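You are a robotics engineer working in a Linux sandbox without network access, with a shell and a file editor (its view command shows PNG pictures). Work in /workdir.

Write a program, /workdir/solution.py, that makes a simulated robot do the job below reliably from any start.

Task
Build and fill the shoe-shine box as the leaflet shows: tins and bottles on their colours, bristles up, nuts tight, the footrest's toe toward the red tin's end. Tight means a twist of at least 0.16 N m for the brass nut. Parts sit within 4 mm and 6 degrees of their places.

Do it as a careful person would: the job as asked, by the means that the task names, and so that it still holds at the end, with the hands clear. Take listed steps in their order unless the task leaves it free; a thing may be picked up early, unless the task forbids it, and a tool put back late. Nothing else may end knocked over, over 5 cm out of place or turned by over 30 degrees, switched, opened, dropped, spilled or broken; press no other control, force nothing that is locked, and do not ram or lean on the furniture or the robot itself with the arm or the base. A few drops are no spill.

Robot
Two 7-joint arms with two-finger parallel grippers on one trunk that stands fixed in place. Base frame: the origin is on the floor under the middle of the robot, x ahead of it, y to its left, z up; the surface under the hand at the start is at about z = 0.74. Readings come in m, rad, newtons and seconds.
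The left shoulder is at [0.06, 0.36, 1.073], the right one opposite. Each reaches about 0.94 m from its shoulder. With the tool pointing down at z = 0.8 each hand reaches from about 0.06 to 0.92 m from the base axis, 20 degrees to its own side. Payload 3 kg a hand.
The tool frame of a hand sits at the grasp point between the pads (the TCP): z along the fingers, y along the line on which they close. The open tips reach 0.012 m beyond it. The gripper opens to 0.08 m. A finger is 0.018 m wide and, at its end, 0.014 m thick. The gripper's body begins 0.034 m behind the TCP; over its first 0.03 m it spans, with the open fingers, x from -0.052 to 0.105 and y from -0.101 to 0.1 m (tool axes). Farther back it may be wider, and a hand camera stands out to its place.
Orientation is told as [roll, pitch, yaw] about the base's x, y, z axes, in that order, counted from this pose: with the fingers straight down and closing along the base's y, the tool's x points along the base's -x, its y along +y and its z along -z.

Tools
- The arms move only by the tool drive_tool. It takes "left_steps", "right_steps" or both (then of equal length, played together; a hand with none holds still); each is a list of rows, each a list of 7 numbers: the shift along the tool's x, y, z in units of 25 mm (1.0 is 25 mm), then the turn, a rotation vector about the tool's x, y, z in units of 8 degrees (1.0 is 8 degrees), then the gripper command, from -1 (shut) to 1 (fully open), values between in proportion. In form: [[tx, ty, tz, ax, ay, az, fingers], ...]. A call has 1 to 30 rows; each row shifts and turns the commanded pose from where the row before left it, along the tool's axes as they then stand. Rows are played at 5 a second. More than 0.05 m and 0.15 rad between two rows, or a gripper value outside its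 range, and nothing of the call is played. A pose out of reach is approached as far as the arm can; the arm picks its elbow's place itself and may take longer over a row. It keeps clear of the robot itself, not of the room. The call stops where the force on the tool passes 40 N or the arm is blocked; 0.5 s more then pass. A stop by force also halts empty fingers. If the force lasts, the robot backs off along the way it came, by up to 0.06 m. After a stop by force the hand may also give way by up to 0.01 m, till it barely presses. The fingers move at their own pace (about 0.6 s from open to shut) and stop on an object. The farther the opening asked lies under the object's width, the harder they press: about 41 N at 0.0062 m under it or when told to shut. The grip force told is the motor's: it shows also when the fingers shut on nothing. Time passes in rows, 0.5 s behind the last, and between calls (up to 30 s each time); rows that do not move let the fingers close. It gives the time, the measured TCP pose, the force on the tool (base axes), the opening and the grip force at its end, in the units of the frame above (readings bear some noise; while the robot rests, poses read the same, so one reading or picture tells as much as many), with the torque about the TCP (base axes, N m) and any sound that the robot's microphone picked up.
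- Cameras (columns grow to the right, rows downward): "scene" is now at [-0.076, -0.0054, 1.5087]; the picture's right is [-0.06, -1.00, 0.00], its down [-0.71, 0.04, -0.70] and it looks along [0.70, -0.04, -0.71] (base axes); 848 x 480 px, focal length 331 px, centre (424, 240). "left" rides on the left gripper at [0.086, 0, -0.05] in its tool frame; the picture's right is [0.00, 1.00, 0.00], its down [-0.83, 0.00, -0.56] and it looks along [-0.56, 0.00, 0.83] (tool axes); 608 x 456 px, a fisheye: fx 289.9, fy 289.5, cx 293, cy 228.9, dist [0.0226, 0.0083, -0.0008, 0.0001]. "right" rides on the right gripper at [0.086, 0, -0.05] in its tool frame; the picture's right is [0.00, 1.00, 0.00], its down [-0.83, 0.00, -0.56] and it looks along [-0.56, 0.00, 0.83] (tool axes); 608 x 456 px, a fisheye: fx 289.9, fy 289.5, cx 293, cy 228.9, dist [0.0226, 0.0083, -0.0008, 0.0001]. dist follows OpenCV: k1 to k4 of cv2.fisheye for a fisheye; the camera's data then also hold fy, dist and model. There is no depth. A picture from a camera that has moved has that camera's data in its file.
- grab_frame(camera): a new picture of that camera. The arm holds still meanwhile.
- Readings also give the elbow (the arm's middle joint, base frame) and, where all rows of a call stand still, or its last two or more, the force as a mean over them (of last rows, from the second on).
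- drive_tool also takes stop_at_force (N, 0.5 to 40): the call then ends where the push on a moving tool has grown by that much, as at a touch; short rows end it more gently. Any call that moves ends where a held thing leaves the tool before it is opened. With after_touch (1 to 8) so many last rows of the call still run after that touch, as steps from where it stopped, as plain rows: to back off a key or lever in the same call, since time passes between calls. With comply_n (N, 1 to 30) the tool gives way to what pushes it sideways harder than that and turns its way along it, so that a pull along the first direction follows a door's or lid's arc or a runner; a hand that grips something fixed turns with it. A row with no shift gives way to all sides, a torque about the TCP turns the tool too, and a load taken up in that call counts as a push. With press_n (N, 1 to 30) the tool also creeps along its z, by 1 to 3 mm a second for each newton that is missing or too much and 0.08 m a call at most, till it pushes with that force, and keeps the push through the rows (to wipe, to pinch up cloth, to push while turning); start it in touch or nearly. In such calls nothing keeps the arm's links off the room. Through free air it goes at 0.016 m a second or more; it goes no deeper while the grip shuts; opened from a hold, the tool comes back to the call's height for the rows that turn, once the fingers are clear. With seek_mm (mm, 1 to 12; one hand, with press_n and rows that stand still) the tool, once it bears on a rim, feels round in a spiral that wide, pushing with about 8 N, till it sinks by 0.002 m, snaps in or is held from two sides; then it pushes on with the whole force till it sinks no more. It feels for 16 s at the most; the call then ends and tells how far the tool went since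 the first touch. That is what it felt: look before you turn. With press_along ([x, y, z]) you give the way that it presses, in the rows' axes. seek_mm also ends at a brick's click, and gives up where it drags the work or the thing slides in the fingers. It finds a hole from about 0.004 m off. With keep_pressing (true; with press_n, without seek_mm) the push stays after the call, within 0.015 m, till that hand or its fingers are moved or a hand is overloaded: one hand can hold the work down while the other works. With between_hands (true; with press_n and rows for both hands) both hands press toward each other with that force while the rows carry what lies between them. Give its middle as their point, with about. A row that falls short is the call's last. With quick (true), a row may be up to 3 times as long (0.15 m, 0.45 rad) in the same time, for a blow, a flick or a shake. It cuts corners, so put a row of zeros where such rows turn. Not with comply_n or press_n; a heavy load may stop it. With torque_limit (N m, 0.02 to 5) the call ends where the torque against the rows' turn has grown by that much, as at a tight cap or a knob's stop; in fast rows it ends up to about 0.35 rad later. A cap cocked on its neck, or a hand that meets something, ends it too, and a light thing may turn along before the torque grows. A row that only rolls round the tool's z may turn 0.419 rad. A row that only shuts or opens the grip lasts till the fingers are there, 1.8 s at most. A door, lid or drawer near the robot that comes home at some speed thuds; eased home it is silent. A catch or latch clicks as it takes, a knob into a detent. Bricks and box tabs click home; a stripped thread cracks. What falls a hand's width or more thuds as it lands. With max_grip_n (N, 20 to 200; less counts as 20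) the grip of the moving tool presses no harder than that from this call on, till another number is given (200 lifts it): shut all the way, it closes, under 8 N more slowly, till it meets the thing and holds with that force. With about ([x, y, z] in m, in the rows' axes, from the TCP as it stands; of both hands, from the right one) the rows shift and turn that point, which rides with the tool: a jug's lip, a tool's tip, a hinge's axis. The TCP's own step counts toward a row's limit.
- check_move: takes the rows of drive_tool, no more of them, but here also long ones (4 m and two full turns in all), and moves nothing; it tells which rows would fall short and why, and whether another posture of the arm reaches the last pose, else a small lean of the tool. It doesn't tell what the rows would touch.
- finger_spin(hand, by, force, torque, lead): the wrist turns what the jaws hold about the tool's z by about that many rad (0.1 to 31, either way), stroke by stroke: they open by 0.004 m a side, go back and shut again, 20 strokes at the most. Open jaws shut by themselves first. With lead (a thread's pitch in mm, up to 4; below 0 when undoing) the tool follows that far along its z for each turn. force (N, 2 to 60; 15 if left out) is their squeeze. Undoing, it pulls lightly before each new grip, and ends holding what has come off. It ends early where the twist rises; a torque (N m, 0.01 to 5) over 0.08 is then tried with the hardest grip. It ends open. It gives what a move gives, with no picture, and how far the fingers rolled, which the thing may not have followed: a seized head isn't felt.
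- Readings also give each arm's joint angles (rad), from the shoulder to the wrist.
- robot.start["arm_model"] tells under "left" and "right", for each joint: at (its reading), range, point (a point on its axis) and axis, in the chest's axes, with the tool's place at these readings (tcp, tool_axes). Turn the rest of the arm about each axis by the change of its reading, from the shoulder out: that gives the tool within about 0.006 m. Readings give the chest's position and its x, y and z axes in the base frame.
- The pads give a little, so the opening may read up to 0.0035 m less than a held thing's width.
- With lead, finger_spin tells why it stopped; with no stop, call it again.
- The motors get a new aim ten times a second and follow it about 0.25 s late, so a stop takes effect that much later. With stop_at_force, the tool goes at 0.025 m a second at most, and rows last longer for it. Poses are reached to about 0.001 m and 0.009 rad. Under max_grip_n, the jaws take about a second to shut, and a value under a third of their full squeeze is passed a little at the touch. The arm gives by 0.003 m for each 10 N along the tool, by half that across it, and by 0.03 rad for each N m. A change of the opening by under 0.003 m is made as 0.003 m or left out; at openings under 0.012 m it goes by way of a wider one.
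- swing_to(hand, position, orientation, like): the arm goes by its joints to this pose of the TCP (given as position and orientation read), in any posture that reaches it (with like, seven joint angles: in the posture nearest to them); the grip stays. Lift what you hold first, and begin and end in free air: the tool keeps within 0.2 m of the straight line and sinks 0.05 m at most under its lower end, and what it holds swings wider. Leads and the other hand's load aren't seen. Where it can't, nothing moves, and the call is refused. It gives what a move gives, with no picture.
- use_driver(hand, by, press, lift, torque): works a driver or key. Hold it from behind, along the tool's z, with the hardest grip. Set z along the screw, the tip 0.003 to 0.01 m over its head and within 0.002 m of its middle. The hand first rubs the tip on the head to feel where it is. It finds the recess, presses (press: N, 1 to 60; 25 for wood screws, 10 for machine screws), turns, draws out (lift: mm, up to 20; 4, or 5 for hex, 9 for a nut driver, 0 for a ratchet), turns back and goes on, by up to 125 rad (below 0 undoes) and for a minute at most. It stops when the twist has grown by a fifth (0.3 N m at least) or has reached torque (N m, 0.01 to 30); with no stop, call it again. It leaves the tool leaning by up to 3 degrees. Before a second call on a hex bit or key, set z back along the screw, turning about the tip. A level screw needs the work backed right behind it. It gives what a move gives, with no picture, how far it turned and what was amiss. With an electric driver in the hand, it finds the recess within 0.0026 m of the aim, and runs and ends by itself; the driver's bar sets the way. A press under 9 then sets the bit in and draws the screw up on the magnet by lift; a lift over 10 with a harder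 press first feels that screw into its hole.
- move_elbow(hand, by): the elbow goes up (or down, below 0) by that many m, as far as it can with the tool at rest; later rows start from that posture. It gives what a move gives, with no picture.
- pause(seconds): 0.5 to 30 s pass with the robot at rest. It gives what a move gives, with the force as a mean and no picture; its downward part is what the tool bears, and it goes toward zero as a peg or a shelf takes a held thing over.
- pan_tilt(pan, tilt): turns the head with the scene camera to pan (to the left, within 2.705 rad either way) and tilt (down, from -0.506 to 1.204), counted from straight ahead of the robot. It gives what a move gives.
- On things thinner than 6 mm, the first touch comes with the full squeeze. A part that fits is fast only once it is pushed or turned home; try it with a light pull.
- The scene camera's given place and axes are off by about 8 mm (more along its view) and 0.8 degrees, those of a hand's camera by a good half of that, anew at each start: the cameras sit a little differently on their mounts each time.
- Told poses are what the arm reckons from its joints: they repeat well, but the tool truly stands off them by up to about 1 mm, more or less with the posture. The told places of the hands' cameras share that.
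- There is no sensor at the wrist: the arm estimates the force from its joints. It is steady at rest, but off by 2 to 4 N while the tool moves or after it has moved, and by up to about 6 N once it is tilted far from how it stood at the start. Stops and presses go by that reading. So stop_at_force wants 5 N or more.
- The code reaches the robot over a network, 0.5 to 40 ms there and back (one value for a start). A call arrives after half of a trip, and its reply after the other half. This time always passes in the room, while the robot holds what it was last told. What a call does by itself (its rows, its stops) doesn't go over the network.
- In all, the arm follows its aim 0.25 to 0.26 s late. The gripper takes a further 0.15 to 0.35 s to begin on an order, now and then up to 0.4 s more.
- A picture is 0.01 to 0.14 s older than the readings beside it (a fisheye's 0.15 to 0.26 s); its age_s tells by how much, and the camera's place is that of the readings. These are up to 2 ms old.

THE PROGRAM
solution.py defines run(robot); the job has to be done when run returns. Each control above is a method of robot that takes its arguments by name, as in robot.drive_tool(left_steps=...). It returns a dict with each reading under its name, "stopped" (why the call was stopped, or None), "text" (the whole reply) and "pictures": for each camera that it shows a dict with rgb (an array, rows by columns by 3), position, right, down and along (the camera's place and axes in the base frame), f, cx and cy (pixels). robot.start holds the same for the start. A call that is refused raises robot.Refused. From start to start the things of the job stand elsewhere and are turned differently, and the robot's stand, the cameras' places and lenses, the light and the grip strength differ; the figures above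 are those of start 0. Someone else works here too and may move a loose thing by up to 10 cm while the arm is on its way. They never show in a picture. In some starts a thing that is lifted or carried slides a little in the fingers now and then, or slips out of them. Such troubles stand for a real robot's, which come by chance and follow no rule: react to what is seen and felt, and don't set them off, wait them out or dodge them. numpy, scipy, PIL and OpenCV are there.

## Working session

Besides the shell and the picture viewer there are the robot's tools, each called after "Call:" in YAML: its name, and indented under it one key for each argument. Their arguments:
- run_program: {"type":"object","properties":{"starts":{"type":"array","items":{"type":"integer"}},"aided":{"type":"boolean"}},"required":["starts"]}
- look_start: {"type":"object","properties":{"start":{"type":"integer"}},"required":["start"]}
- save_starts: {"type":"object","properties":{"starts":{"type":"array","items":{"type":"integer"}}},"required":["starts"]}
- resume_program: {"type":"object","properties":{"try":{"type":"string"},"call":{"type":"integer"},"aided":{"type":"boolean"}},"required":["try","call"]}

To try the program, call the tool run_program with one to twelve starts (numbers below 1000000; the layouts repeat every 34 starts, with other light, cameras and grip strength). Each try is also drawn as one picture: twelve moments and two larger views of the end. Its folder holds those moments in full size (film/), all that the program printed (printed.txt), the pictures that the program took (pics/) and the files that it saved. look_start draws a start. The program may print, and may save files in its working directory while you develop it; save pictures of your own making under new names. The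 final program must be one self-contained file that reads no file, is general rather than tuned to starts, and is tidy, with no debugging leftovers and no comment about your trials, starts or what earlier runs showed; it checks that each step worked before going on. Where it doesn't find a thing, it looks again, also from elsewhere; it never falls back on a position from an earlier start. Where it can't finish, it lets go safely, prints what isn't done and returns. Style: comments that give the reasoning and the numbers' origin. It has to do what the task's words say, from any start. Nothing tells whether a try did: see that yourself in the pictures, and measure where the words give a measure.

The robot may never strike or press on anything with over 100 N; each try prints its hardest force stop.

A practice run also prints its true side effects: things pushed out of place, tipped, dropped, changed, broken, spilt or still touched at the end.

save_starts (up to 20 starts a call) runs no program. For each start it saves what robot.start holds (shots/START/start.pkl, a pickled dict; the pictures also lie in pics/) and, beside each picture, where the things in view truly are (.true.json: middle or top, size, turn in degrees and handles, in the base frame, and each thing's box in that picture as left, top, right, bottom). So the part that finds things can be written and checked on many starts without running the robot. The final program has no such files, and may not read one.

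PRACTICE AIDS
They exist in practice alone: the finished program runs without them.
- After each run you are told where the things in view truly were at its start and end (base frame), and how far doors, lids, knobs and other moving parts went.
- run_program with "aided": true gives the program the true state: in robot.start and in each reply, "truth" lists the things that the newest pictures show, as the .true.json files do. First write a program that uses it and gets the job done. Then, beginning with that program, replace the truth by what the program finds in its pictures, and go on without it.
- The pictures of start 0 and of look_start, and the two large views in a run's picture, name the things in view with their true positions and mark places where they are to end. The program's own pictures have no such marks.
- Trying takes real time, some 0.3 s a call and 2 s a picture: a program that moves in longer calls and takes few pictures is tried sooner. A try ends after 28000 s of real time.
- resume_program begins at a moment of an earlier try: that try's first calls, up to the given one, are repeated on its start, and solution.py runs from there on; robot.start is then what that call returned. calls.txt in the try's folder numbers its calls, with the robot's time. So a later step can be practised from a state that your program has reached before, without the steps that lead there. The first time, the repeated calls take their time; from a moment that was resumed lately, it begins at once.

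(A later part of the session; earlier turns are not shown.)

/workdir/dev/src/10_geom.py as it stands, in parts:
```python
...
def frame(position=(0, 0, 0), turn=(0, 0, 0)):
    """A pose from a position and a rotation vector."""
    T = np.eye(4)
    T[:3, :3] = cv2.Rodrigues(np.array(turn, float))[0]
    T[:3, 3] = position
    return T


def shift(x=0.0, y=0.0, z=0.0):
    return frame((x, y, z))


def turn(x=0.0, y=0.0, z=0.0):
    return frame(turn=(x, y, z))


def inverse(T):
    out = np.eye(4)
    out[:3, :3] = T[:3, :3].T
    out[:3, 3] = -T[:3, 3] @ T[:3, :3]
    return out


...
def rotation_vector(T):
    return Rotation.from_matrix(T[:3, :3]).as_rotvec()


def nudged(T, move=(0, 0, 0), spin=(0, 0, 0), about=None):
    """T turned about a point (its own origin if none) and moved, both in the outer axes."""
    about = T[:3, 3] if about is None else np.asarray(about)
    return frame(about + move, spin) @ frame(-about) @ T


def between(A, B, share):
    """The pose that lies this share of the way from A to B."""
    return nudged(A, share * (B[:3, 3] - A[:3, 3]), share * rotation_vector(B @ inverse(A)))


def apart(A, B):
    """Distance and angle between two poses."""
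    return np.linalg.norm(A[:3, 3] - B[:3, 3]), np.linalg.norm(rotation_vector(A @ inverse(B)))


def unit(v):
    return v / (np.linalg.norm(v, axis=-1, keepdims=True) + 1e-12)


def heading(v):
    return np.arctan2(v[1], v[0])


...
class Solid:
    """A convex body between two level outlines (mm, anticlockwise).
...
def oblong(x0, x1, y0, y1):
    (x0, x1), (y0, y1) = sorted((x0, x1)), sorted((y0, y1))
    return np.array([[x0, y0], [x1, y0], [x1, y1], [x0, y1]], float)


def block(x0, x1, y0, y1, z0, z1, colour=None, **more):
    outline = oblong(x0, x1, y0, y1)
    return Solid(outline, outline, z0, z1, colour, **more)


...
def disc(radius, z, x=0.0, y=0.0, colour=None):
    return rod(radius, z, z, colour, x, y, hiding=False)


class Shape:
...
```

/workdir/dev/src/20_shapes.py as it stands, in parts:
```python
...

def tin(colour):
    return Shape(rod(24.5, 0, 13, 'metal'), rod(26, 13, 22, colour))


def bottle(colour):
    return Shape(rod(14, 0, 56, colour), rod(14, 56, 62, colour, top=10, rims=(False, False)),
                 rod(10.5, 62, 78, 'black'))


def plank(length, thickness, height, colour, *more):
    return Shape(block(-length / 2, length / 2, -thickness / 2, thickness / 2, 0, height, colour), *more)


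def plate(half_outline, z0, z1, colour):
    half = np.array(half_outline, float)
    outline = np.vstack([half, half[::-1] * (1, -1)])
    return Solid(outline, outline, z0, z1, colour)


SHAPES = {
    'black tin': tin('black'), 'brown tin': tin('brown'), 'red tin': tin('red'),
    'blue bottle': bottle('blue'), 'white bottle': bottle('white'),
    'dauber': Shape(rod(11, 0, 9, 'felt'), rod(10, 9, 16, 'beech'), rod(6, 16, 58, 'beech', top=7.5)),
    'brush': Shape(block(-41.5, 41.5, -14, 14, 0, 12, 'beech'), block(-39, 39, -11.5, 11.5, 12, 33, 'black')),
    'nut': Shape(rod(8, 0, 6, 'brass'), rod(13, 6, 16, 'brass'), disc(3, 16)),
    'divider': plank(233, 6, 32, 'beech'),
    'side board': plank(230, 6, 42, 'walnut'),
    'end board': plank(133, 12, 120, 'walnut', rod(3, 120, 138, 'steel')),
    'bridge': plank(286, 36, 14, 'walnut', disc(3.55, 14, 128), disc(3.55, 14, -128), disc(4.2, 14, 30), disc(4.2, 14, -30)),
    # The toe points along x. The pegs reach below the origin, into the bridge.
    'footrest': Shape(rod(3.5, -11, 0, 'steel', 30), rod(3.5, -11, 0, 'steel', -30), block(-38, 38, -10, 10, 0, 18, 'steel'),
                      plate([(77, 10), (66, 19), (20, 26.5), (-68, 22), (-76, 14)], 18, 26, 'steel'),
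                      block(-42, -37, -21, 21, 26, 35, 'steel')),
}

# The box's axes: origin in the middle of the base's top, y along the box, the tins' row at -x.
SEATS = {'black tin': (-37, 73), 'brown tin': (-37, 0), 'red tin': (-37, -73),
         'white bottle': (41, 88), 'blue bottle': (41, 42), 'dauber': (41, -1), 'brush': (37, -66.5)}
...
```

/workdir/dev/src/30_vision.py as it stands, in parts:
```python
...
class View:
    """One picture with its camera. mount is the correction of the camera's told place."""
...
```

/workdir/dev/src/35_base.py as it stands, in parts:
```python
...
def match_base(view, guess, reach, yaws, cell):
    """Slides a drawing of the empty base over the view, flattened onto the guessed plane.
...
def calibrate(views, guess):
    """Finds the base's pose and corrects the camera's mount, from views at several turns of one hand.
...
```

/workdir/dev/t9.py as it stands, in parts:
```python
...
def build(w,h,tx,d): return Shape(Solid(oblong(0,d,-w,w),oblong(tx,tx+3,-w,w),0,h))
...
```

View /tmp/a.png

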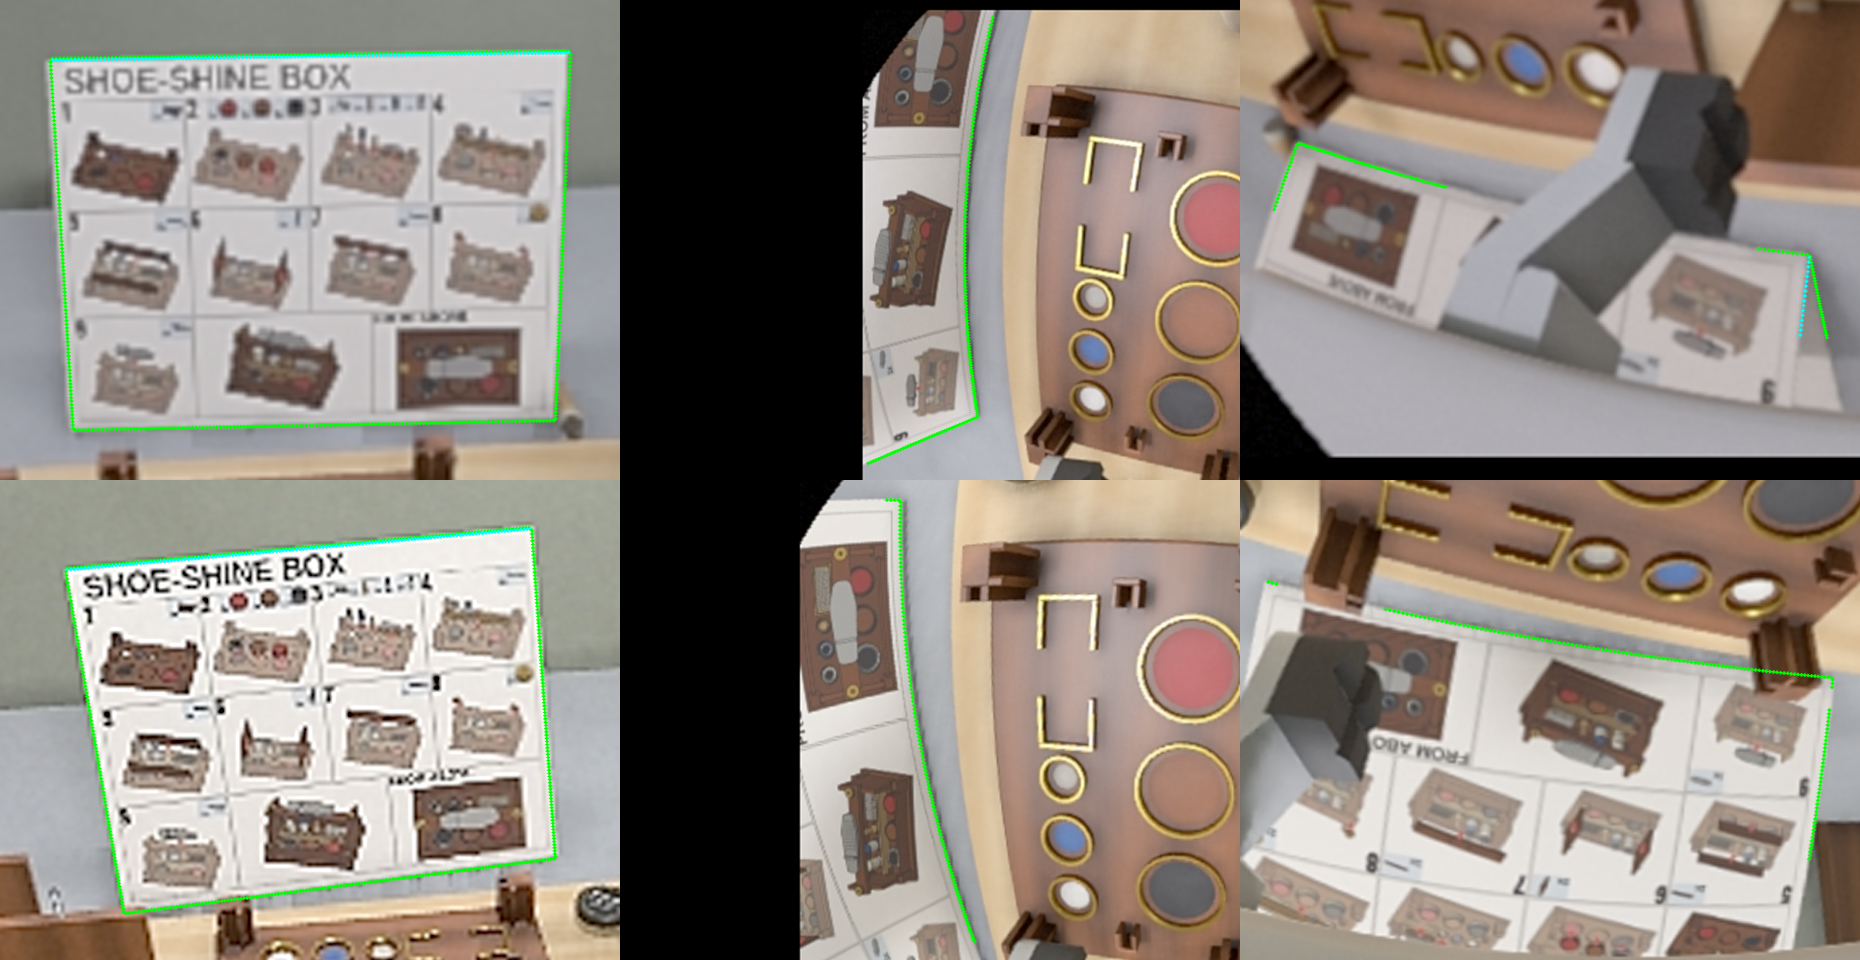

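```bash
cd /workdir/dev; python3 - <<'EOF'
s=open('src/20_shapes.py').read()
i=s.index("def tin(colour)"); j=s.index("# The box's axes")
s=s[:i]+'''def tin(colour):
    return Shape(rod(25, 0, 12, 'metal'), rod(25.75, 12, 21.5, colour))


def bottle(colour):
    return Shape(rod(13.8, 0, 52.5, colour), rod(13.8, 52.5, 60.5, colour, top=9.5, rims=(False, False)),
                 rod(10.8, 60.5, 76.7, 'black'))


def plank(length, thickness, height, colour, *more):
    return Shape(block(-length / 2, length / 2, -thickness / 2, thickness / 2, 0, height, colour), *more)


STUD_Y, STUD_TOP, END_HEIGHT, BRIDGE_HEIGHT, PEG_X, PEG_LENGTH = 128, 138, 110, 14, 30, 12
SOLE = np.array([(77.4, 7.7), (72.4, 16), (62.6, 19.1), (30.9, 26), (22, 25.8), (-70, 18.6), (-74, 11.8)])
SOLE = np.vstack([SOLE, SOLE[::-1] * (1, -1)])

SHAPES = {
    'black tin': tin('black'), 'brown tin': tin('brown'), 'red tin': tin('red'),
    'blue bottle': bottle('blue'), 'white bottle': bottle('white'),
    'dauber': Shape(rod(10.8, 0, 10, 'felt'), rod(11, 10, 14.5, 'beech', rims=(True, False)),
                    rod(7.1, 14.5, 57.4, 'beech', top=7.8, rims=(False, True))),
    'brush': Shape(block(-41, 41, -13.6, 13.6, 0, 13.5, 'beech', rims=(True, False)),
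                   Solid(oblong(-36.4, 36.4, -10.7, 10.7), oblong(-37.2, 37.2, -11.3, 11.3), 13.5, 32.4, 'black')),
    'nut': Shape(rod(8.4, 0, 5.5, 'brass'), rod(12.95, 5.5, 16, 'brass'), disc(2.8, 16)),
    'divider': plank(232.7, 5.7, 31, 'beech'),
    'side board': plank(229.3, 5.7, 42, 'walnut'),
    'end board': plank(132, 11.7, END_HEIGHT, 'walnut', rod(2.8, END_HEIGHT, STUD_TOP, 'steel')),
    'bridge': plank(286, 36, BRIDGE_HEIGHT, 'walnut', *[disc(radius, BRIDGE_HEIGHT, end * x) for end in (-1, 1)
                                                         for radius, x in ((3.4, STUD_Y), (4.1, PEG_X))]),
    # The toe points along x. The pegs reach below the origin, into the bridge.
    'footrest': Shape(rod(3.6, -PEG_LENGTH, 0, 'steel', PEG_X), rod(3.6, -PEG_LENGTH, 0, 'steel', -PEG_X),
                      block(-37.2, 37.2, -7.5, 7.5, 0, 18.4, 'steel'), Solid(SOLE, SOLE, 18.4, 25.4, 'steel'),
                      block(-35.3, -30.8, -19.2, 19.2, 25.4, 33.4, 'steel')),
}

'''+s[j:]
s+='''

def hand_blocks(opening):
    """The hand as blocks in the tool's axes (x0, x1, y0, y1, z0, z1), from the robot's description and pictures of it."""
    g = opening / 2 / MM
    finger = [(-9, 9, g, g + 14, -8, 12), (-10, 10, g + 2, g + 20, -18, -5), (-10.5, 10.5, g + 6, g + 26, -34, -14)]
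    return np.array(finger + [(x0, x1, -y1, -y0, z0, z1) for x0, x1, y0, y1, z0, z1 in finger] + [
        (-22, 22, -101, 101, -105, -34),     # body
        (-52, -22, -17, 17, -82, -42),       # plug
        (66, 107, -19, 19, -82, -43),        # camera
        (22, 82, -19, 19, -100, -66),        # its strut
        (-46, 95, -46, 46, -165, -105),      # last link with its nose
        (-50, 50, -50, 50, -260, -165)])     # wrist


def hand_shape(opening):
    """The part of the hand that its own camera sees."""
    return Shape(*[block(*sides) for sides in hand_blocks(opening)[:7]])
'''
open('src/20_shapes.py','w').write(s)
EOF
cat > src/50_arm.py <<'EOF'
# ---------------------------------------------------------------------------
# The arms. Outside this class every pose is in the box's axes. Each arm has
# its own pose of the box, which takes up that arm's errors of about 1 mm.
# ---------------------------------------------------------------------------

DOWN = np.diag([-1.0, 1.0, -1.0, 1.0])   # the tool at orientation [0, 0, 0]
FULL_OPENING = 80 * MM


class Arm:
    def __init__(self, robot, side):
        self.robot, self.side = robot, side
        self.reading = robot.start
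        self.box = np.eye(4)
        self.mount = np.eye(4)
        self.told_aim = self.told
        self.opening = FULL_OPENING

    def read(self, name):
        return self.reading[f'{self.side}_{name}']

    @property
    def told(self):
        return frame(self.read('position'), Rotation.from_euler('xyz', self.read('orientation')).as_rotvec()) @ DOWN

    @property
    def pose(self):
        return inverse(self.box) @ self.told

    @property
    def aim(self):
        return inverse(self.box) @ self.told_aim

    @property
    def gap(self):
        return self.read('finger_gap')

    def row(self, a, b):
        step = inverse(a) @ b
        fingers = np.clip(2 * self.opening / FULL_OPENING - 1, -1, 1)
        return [float(v) for v in (*step[:3, 3] / (25 * MM), *rotation_vector(step) / (8 * DEG), fingers)]

    def call(self, tool, **arguments):
        self.reading = getattr(self.robot, tool)(**arguments)
        # The robot counts rows on from its own aim. That is known as long as the arm follows it.
        distance, angle = apart(self.told, self.told_aim)
        if self.reading['stopped'] or distance > 2.5 * MM or angle > 1.2 * DEG:
            self.told_aim = self.told
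        return self.reading

    def drive(self, poses, step=35 * MM, swing=7.5 * DEG, **options):
        """Goes through the poses in rows no longer than step and swing. Returns why it stopped, or None."""
        path = [self.aim]
        for goal in poses:
            distance, angle = apart(path[-1], goal)
            count = max(1, int(np.ceil(max(distance / step, angle / swing) - 1e-6)))
            path += [between(path[-1], goal, (k + 1) / count) for k in range(count)]
        rows = [self.row(a, b) for a, b in zip(path, path[1:])]
        calls = int(np.ceil(len(rows) / 30))
        for part in np.array_split(np.arange(len(rows)), calls):
            self.told_aim = self.box @ path[part[-1] + 1]
            stopped = self.call('drive_tool', **{f'{self.side}_steps': [rows[k] for k in part]}, **options)['stopped']
            if stopped:
                return stopped
        return None

    def grip(self, opening):
        self.opening = float(np.clip(opening, 0, FULL_OPENING))
        self.drive([self.aim] * 2)

    def look(self):
        # The picture is up to 0.26 s older than the readings, so the arm has to have stood for that long.
        self.call('pause', seconds=0.5)
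        picture = self.robot.grab_frame(camera=self.side)['pictures'][self.side]
        view = View(picture, self.mount, [(hand_shape(self.gap), self.pose)])
        view.told = inverse(self.box) @ view.told
        return view
EOF
cat > build.sh <<'EOF'
#!/bin/bash
# build.sh [extra files appended]
cd /workdir/dev
python3 - "$@" <<'PY'
import sys,glob
parts=[open(f).read().strip('\n') for f in sorted(glob.glob('src/[0-8]*.py'))+sys.argv[1:]]
open('/workdir/solution.py','w').write('\n\n\n'.join(parts)+'\n')
PY
python3 -m py_compile /workdir/solution.py; wc -l /workdir/solution.py
EOF
chmod +x build.sh
cat > x1.py <<'EOF'
import pickle
np.set_printoptions(suppress=True,precision=2,linewidth=200)
def log(*a):
    with open('log.txt','a') as f: print(*a,file=f)
def down(p,yaw=0,pitch=0): return shift(*np.array(p)*MM)@turn(z=yaw*DEG)@turn(y=pitch*DEG)@DOWN
def st(a,tag,goal=None):
    r=a.reading; P=a.pose
    log(tag,'t=%.1f'%r['time'],'p',P[:3,3]*1000,'' if goal is None else ('err',(P[:3,3]-goal[:3,3])*1000,rotation_vector(P@inverse(goal))/DEG),'F',a.read('wrist_force'),'T',a.read('torque'),'gap',a.gap,a.read('grasp_force'),r['stopped'])
N=[0]
def snap(a,name):
    v=a.look(); N[0]+=1; pickle.dump(dict(view=v.__dict__|dict(in_front=[],smooth=None,slopes=None,rgb=v.rgb.astype(np.uint8)),tool=a.pose,gap=a.gap),open(f'v_{name}.pkl','wb')); return v
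def setup(robot,sides=('right','left')):
    A={s:Arm(robot,s) for s in ('left','right')}
    for s,y in (('left',420),('right',-420)): A[s].drive([down((420,y,1080))])
    robot.pause(seconds=.5)
    sc,G=match_base(View(robot.grab_frame(camera='scene')['pictures']['scene'],np.eye(4)),shift(.7,-.05,.766),0.25,np.arange(-20,21,5)*DEG,4*MM)
    for h in sides:
        s=1 if h=='left' else -1
        a=A[h]; a.box=G; v=G[:2,3]-[0.06,0.36*s]; az=heading(v)/DEG; u=np.r_[unit(v),0]; vs=[]
        a.drive([down(-120*u+[0,0,260],az)])
        for dy,pitch,back,up in [(0,-10,0.14,0.17),(75,10,0.09,0.2),(0,22,0.10,0.2),(-75,10,0.09,0.2)]:
            back=max(back,np.linalg.norm(v)-(0.66 if pitch>15 else 0.74)); a.drive([down((-back*u+[0,0,up])*1000,az+dy,pitch)]); vs.append(a.look())
        B,sup=calibrate(vs,np.eye(4)); a.box=G@B; log(h,a.box[:3,3]*1000,sup)
        a.drive([inverse(a.box)@down((420,420*s,1080))])
    return A
def settle(a,goal,tol=0.3*MM,atol=0.15*DEG):
    want=goal
    for k in range(8):
        a.drive([nudged(want,(3*MM,3*MM,3*MM),(1.5*DEG,)*3)]*3+[want],step=1)
        P=a.pose; e=goal[:3,3]-P[:3,3]; r=rotation_vector(goal@inverse(P))
        if abs(e[:2]).max()<tol and abs(r).max()<atol: break
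        want=nudged(want,e*.5,r*.5)
    st(a,f'  settle {k}',goal)
def pick(a,T,G,width,name,kind):
    S=SHAPES[kind]
    a.opening=min(.08,width+.016)
    a.drive([nudged(a.aim,(0,0,max(0,.2-a.aim[2,3]))),nudged(T@G,(0,0,.2-(T@G)[2,3])),nudged(T@G,(0,0,.07))])
    v=snap(a,name+'_pre')
    x,e,s=fit([(v,S,lambda x:nudged(T,x[:3],x[3:]))],[3*MM,3*MM,1*MM,.005,.005,.02]); T=nudged(T,x[:3],x[3:]); log(name,'fit',x*1000,e*1000,s)
    a.drive([nudged(T@G,(0,0,.025))]); a.drive([T@G],stop_at_force=8); st(a,'  at',T@G)
    a.grip(0); st(a,'  shut',T@G)
    H=inverse(a.pose)@T
    a.drive([nudged(a.aim,(0,0,.03))],step=8*MM); st(a,'  lifted')
    return H
def run(robot):
    A=setup(robot)
    a=A['left']
    for name,kind,T,G,w,goal,mouth in (
        ('div','divider',shift(-.165,.3,-.014)@turn(z=np.pi/2),down((-37,0,33),-90+90),.006,turn(z=np.pi/2),16),
        ('side','side board',shift(-.115,.3,-.014)@turn(z=np.pi/2),down((0,0,42),0),.006,shift(-.076)@turn(z=np.pi/2),42),
        ('side2','side board',shift(-.065,.3,-.014)@turn(z=np.pi/2),down((0,0,42),0),.006,shift(.076)@turn(z=np.pi/2),42),
        ('end','end board',shift(.005,.255,-.014)@turn(z=np.pi/2),down((0,0,108),0),.012,shift(0,-.128),42),
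        ('end2','end board',shift(.09,.355,-.014)@turn(z=np.pi/2),down((0,0,108),0),.012,shift(0,.128),42)):
        T=T@turn(z=np.pi); goal=goal@turn(z=np.pi) if 'end' not in name else goal
        H=pick(a,T,G,w,name,kind); W=goal@inverse(H); z=.22 if 'end' not in name else .3
        a.drive([nudged(a.aim,(0,0,z-a.aim[2,3])),nudged(W,(0,0,z-W[2,3])),nudged(W,(0,0,mouth*MM+.012))],step=25*MM)
        settle(a,nudged(W,(0,0,mouth*MM+.006)))
        snap(a,name+'_hover')
        why=a.drive([nudged(a.aim,(0,0,-.012))],step=1.5*MM,stop_at_force=6); st(a,'  touch',W)
        if why:
            log(a.reading['text'])
            a.drive([a.aim]*5,press_n=10,seek_mm=3); st(a,'  seek',W); log(a.reading['text'])
        a.drive([nudged(a.aim,(0,0,W[2,3]-a.aim[2,3]-.002))],step=3*MM,stop_at_force=12); st(a,'  down',W)
        a.grip(w+.01); st(a,'  open',W)
        a.drive([nudged(a.aim,(0,0,.03))],step=10*MM); a.drive([nudged(a.aim,(0,0,.06))]); snap(a,name+'_done')
EOF
./build.sh x1.py
```

```text
682 /workdir/solution.py
```

Call:
run_program:
  starts: [0]
  aided: true

```text
start 0: the program crashed; ended at 149 s after 100 calls; force stops 0; side effects: shine end is still touched; picture: runs/011_start0/film.png
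truly, at the start (base frame, m): side board middle [0.54, 0.26, 0.773], turned -90.0 degrees; end board middle [0.66, 0.215, 0.821], turned -90.0 degrees; side board middle [0.59, 0.26, 0.773], turned -90.0 degrees; end board middle [0.745, 0.315, 0.821], turned -90.0 degrees; pale divider middle [0.49, 0.26, 0.768], turned -90.0 degrees; small black polish tin middle [0.565, -0.255, 0.763], turned -90.0 degrees; small brown polish tin middle [0.509, -0.332, 0.763], turned 161.0 degrees; small red polish tin middle [0.566, -0.46, 0.763], turned 140.0 degrees; white lotion bottle middle [0.633, -0.249, 0.791], turned -88.0 degrees; blue lotion bottle middle [0.722, -0.336, 0.791], turned 122.0 degrees; round dauber middle [0.839, -0.297, 0.75], turned 87.0 degrees; buffing brush middle [0.717, -0.429, 0.768], turned -88.0 degrees; bridge board middle [0.495, -0.04, 0.769], turned -90.0 degrees; cast footrest middle [0.655, -0.382, 0.778], turned -90.0 degrees; brass nut middle [0.496, -0.458, 0.76], turned -52.0 degrees; brass nut middle [0.486, -0.266, 0.76], turned -47.0 degrees
truly, at the end (base frame, m): side board middle [0.579, -0.042, 0.788], turned -90.0 degrees; end board middle [0.657, -0.138, 1.026], turned -8.0 degrees; side board middle [0.59, 0.26, 0.773], turned -90.0 degrees; end board middle [0.745, 0.315, 0.821], turned -90.0 degrees; pale divider middle [0.655, -0.04, 0.783], turned -90.0 degrees; small black polish tin middle [0.565, -0.255, 0.763], turned -90.0 degrees; small brown polish tin middle [0.509, -0.332, 0.763], turned 161.0 degrees; small red polish tin middle [0.566, -0.46, 0.763], turned 140.0 degrees; white lotion bottle middle [0.633, -0.249, 0.791], turned -88.0 degrees; blue lotion bottle middle [0.722, -0.336, 0.791], turned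 122.0 degrees; round dauber middle [0.839, -0.297, 0.75], turned 87.0 degrees; buffing brush middle [0.717, -0.429, 0.768], turned -88.0 degrees; bridge board middle [0.495, -0.04, 0.769], turned -90.0 degrees; cast footrest middle [0.655, -0.382, 0.778], turned -90.0 degrees; brass nut middle [0.496, -0.458, 0.76], turned -52.0 degrees; brass nut middle [0.486, -0.266, 0.76], turned -47.0 degrees
Traceback (most recent call last):
  File "solution.py", line 674, in run
    settle(a,nudged(W,(0,0,mouth*MM+.006)))
    ~~~~~~^^^^^^^^^^^^^^^^^^^^^^^^^^^^^^^^^
  File "solution.py", line 646, in settle
    a.drive([nudged(want,(3*MM,3*MM,3*MM),(1.5*DEG,)*3)]*3+[want],step=1)
    ~~~~~~~^^^^^^^^^^^^^^^^^^^^^^^^^^^^^^^^^^^^^^^^^^^^^^^^^^^^^^^^^^^^^^
  File "solution.py", line 600, in drive
    stopped = self.call('drive_tool', **{f'{self.side}_steps': [rows[k] for k in part]}, **options)['stopped']
              ~~~~~~~~~^^^^^^^^^^^^^^^^^^^^^^^^^^^^^^^^^^^^^^^^^^^^^^^^^^^^^^^^^^^^^^^^^^^^^^^^^^^^
  File "solution.py", line 582, in call
    self.reading = getattr(self.robot, tool)(**arguments)
                   ~~~~~~~~~~~~~~~~~~~~~~~~~^^^^^^^^^^^^^
Refused: row 1 steps farther than a row can; nothing moved
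```

```bash
cd /workdir/runs/011_start0; cat log.txt; tail -30 calls.txt | cut -c1-200
```

```text
right [655.07 -39.12 766.84] 0.542692565854861
left [654.84 -39.72 765.27] 0.49772702779960143
div fit [ 0.6  -0.22 -0.06  0.09  0.04 -0.81] [0.19 0.44 0.82 4.58 4.99 1.63] 0.5260523609684358
  at t=55.2 p [-164.4   335.54   19.  ] ('err', array([-0.03, -1.24,  0.07]), array([ 0.04, -0.27,  0.32])) F [0.4, 0.0, 1.2] T [0.07, 0.22, 0.1] gap 0.0221 0.1 None
  shut t=56.5 p [-164.7   335.74   18.9 ] ('err', array([-0.33, -1.04, -0.03]), array([ 0.04, -0.15,  0.32])) F [0.1, 0.0, 1.9] T [-0.11, 0.2, -0.13] gap 0.0051 40.8 None
  lifted t=57.8 p [-164.88  336.37   49.1 ]  F [1.3, -0.1, 1.0] T [0.15, 0.23, -0.07] gap 0.0051 41.0 None
  settle 1 t=66.5 p [-0.08 35.99 55.78] ('err', array([0.24, 0.03, 0.82]), array([ 0.06, -0.11,  0.07])) F [0.6, -0.4, 1.2] T [0.11, 0.33, 0.05] gap 0.0051 41.2 None
  touch t=69.7 p [-0.15 36.07 43.48] ('err', array([ 0.18,  0.11, 10.52]), array([ 0.06, -0.11,  0.07])) F [0.3, -0.3, 0.9] T [0.2, 0.16, -0.08] gap 0.0051 41.3 None
  down t=71.0 p [ 0.07 35.96 34.48] ('err', array([0.4 , 0.  , 1.52]), array([ 0.01, -0.11,  0.01])) F [-1.5, 1.2, 7.0] T [-0.09, 0.17, -0.12] gap 0.0051 40.8 None
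  open t=72.9 p [-0.03 35.86 34.48] ('err', array([ 0.3 , -0.1 ,  1.52]), array([ 0.01, -0.11,  0.01])) F [0.7, -0.5, 1.3] T [0.07, 0.11, 0.04] gap 0.0161 0.2 None
side fit [ 0.31  1.62  0.03  0.59  0.06 -2.01] [0.23 2.01 0.87 4.88 4.99 1.44] 0.5296522572914566
  at t=83.0 p [-114.72  301.65   27.47] ('err', array([-0.03,  0.06, -0.56]), array([-0.21,  0.13, -0.07])) F [0.8, -0.5, 2.4] T [0.08, 0.07, 0.17] gap 0.0221 0.0 None
  shut t=84.3 p [-114.82  301.65   27.37] ('err', array([-0.13,  0.06, -0.66]), array([-0.1 ,  0.13, -0.07])) F [0.9, -0.6, 2.1] T [0.19, 0.17, 0.15] gap 0.0051 40.9 None
  lifted t=85.6 p [-114.9   301.88   57.07]  F [1.2, -0.2, 1.2] T [0.1, 0.1, 0.05] gap 0.0051 41.4 None
  settle 1 t=93.7 p [-76.07   0.22  89.13] ('err', array([ 0.06,  0.16, -0.22]), array([-0.08,  0.  , -0.12])) F [0.4, -0.2, 0.6] T [-0.02, 0.29, 0.08] gap 0.0051 40.8 None
  touch t=96.9 p [-76.14   0.31  76.53] ('err', array([-0.  ,  0.25, 35.18]), array([-0.08,  0.12, -0.12])) F [0.3, -0.3, 1.3] T [0.16, 0.16, -0.01] gap 0.0051 41.5 None
  down t=100.0 p [-75.85  -0.53  42.63] ('err', array([ 0.29, -0.59,  1.28]), array([-0.08,  0.  , -0.12])) F [-1.1, 1.3, 6.1] T [-0.21, 0.21, 0.05] gap 0.0051 41.1 None
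  open t=101.7 p [-75.95  -0.53  42.53] ('err', array([ 0.19, -0.59,  1.18]), array([-0.08,  0.12, -0.12])) F [0.3, -0.3, 0.6] T [-0.01, 0.19, 0.11] gap 0.0161 0.1 None
side2 fit [ 0.27  0.71  0.31  0.44  0.04 -1.26] [0.23 1.98 0.88 4.88 4.99 1.46] 0.512474290057814
  at t=111.3 p [-60.4  300.09  59.22] ('err', array([ 4.32, -0.61, 30.9 ]), array([-0.49, -2.67,  0.19])) F [0.0, 1.3, 2.9] T [-0.01, 0.14, 0.14] gap 0.0221 0.0 stopped in row 1 (left hand): the force on the tool changed by as much as was asked; the commanded pose now lies on the row's line, as far along as the tool got
  shut t=112.6 p [-60.8  300.09  59.22] ('err', array([ 3.92, -0.61, 30.9 ]), array([-0.49, -2.56,  0.19])) F [0.1, 1.2, 3.0] T [-0.08, -0.06, 0.12] gap 0.0 31.7 None
  lifted t=113.9 p [-60.88 300.12  88.92]  F [0.1, 1.5, 0.6] T [-0.04, 0.07, 0.09] gap 0.0 31.7 None
  settle 3 t=124.5 p [ 80.15  -0.34 120.54] ('err', array([ 0.23,  0.25, -0.37]), array([ 0.14,  0.12, -0.07])) F [1.4, -0.7, 1.8] T [0.15, 0.19, -0.06] gap 0.0 31.3 None
  touch t=127.6 p [ 79.48  -0.55 108.74] ('err', array([-0.44,  0.04, 35.83]), array([ 0.14,  0.12, -0.07])) F [1.3, -0.9, 2.2] T [0.08, 0.16, -0.02] gap 0.0 31.2 None
  down t=130.7 p [78.68 -1.4  69.63] ('err', array([-1.24, -0.81, -3.27]), array([ 0.14,  0.12, -0.07])) F [1.0, -1.1, 1.4] T [0.14, 0.08, -0.01] gap 0.0 31.6 None
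  open t=132.0 p [78.58 -1.4  69.53] ('err', array([-1.34, -0.81, -3.37]), array([ 0.14,  0.12, -0.07])) F [1.0, -1.1, 1.3] T [0.14, 0.08, -0.01] gap 0.0161 0.1 None
end fit [ 0.43 -0.08 -0.21  1.12 -0.68 -0.91] [0.51 0.5  0.54 3.76 4.5  2.63] 0.4542131534613241
  at t=141.5 p [  4.01 253.53  94.04] ('err', array([-1.35, -1.27,  0.25]), array([0.27, 0.58, 0.16])) F [-0.1, 0.1, 2.0] T [-0.02, 0.01, -0.02] gap 0.0281 0.0 None
  shut t=142.8 p [  4.01 253.63  93.94] ('err', array([-1.35, -1.17,  0.15]), array([0.16, 0.58, 0.16])) F [-0.3, 0.3, 2.5] T [-0.08, 0.05, -0.05] gap 0.0117 41.1 None
  lifted t=144.1 p [  4.13 253.66 123.44]  F [-0.1, -0.1, 0.2] T [0.0, 0.09, 0.14] gap 0.0117 41.1 None
70 104.7 s grab_frame
71 108.3 s drive_tool
72 109.3 s pause
73 109.3 s grab_frame
74 110.3 s drive_tool
75 111.3 s drive_tool
76 112.6 s drive_tool
77 113.9 s drive_tool
78 119.2 s drive_tool
79 120.5 s drive_tool
80 121.8 s drive_tool
81 123.1 s drive_tool
82 124.5 s drive_tool
83 125.5 s pause
84 125.5 s grab_frame
85 127.6 s drive_tool
86 130.7 s drive_tool
87 132.0 s drive_tool
88 133.1 s drive_tool
89 134.1 s drive_tool
90 135.1 s pause
91 135.1 s grab_frame
92 138.0 s drive_tool
93 139.0 s pause
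94 139.0 s grab_frame
95 140.0 s drive_tool
96 141.5 s drive_tool
97 142.8 s drive_tool
98 144.1 s drive_tool
99 149.2 s drive_tool
```

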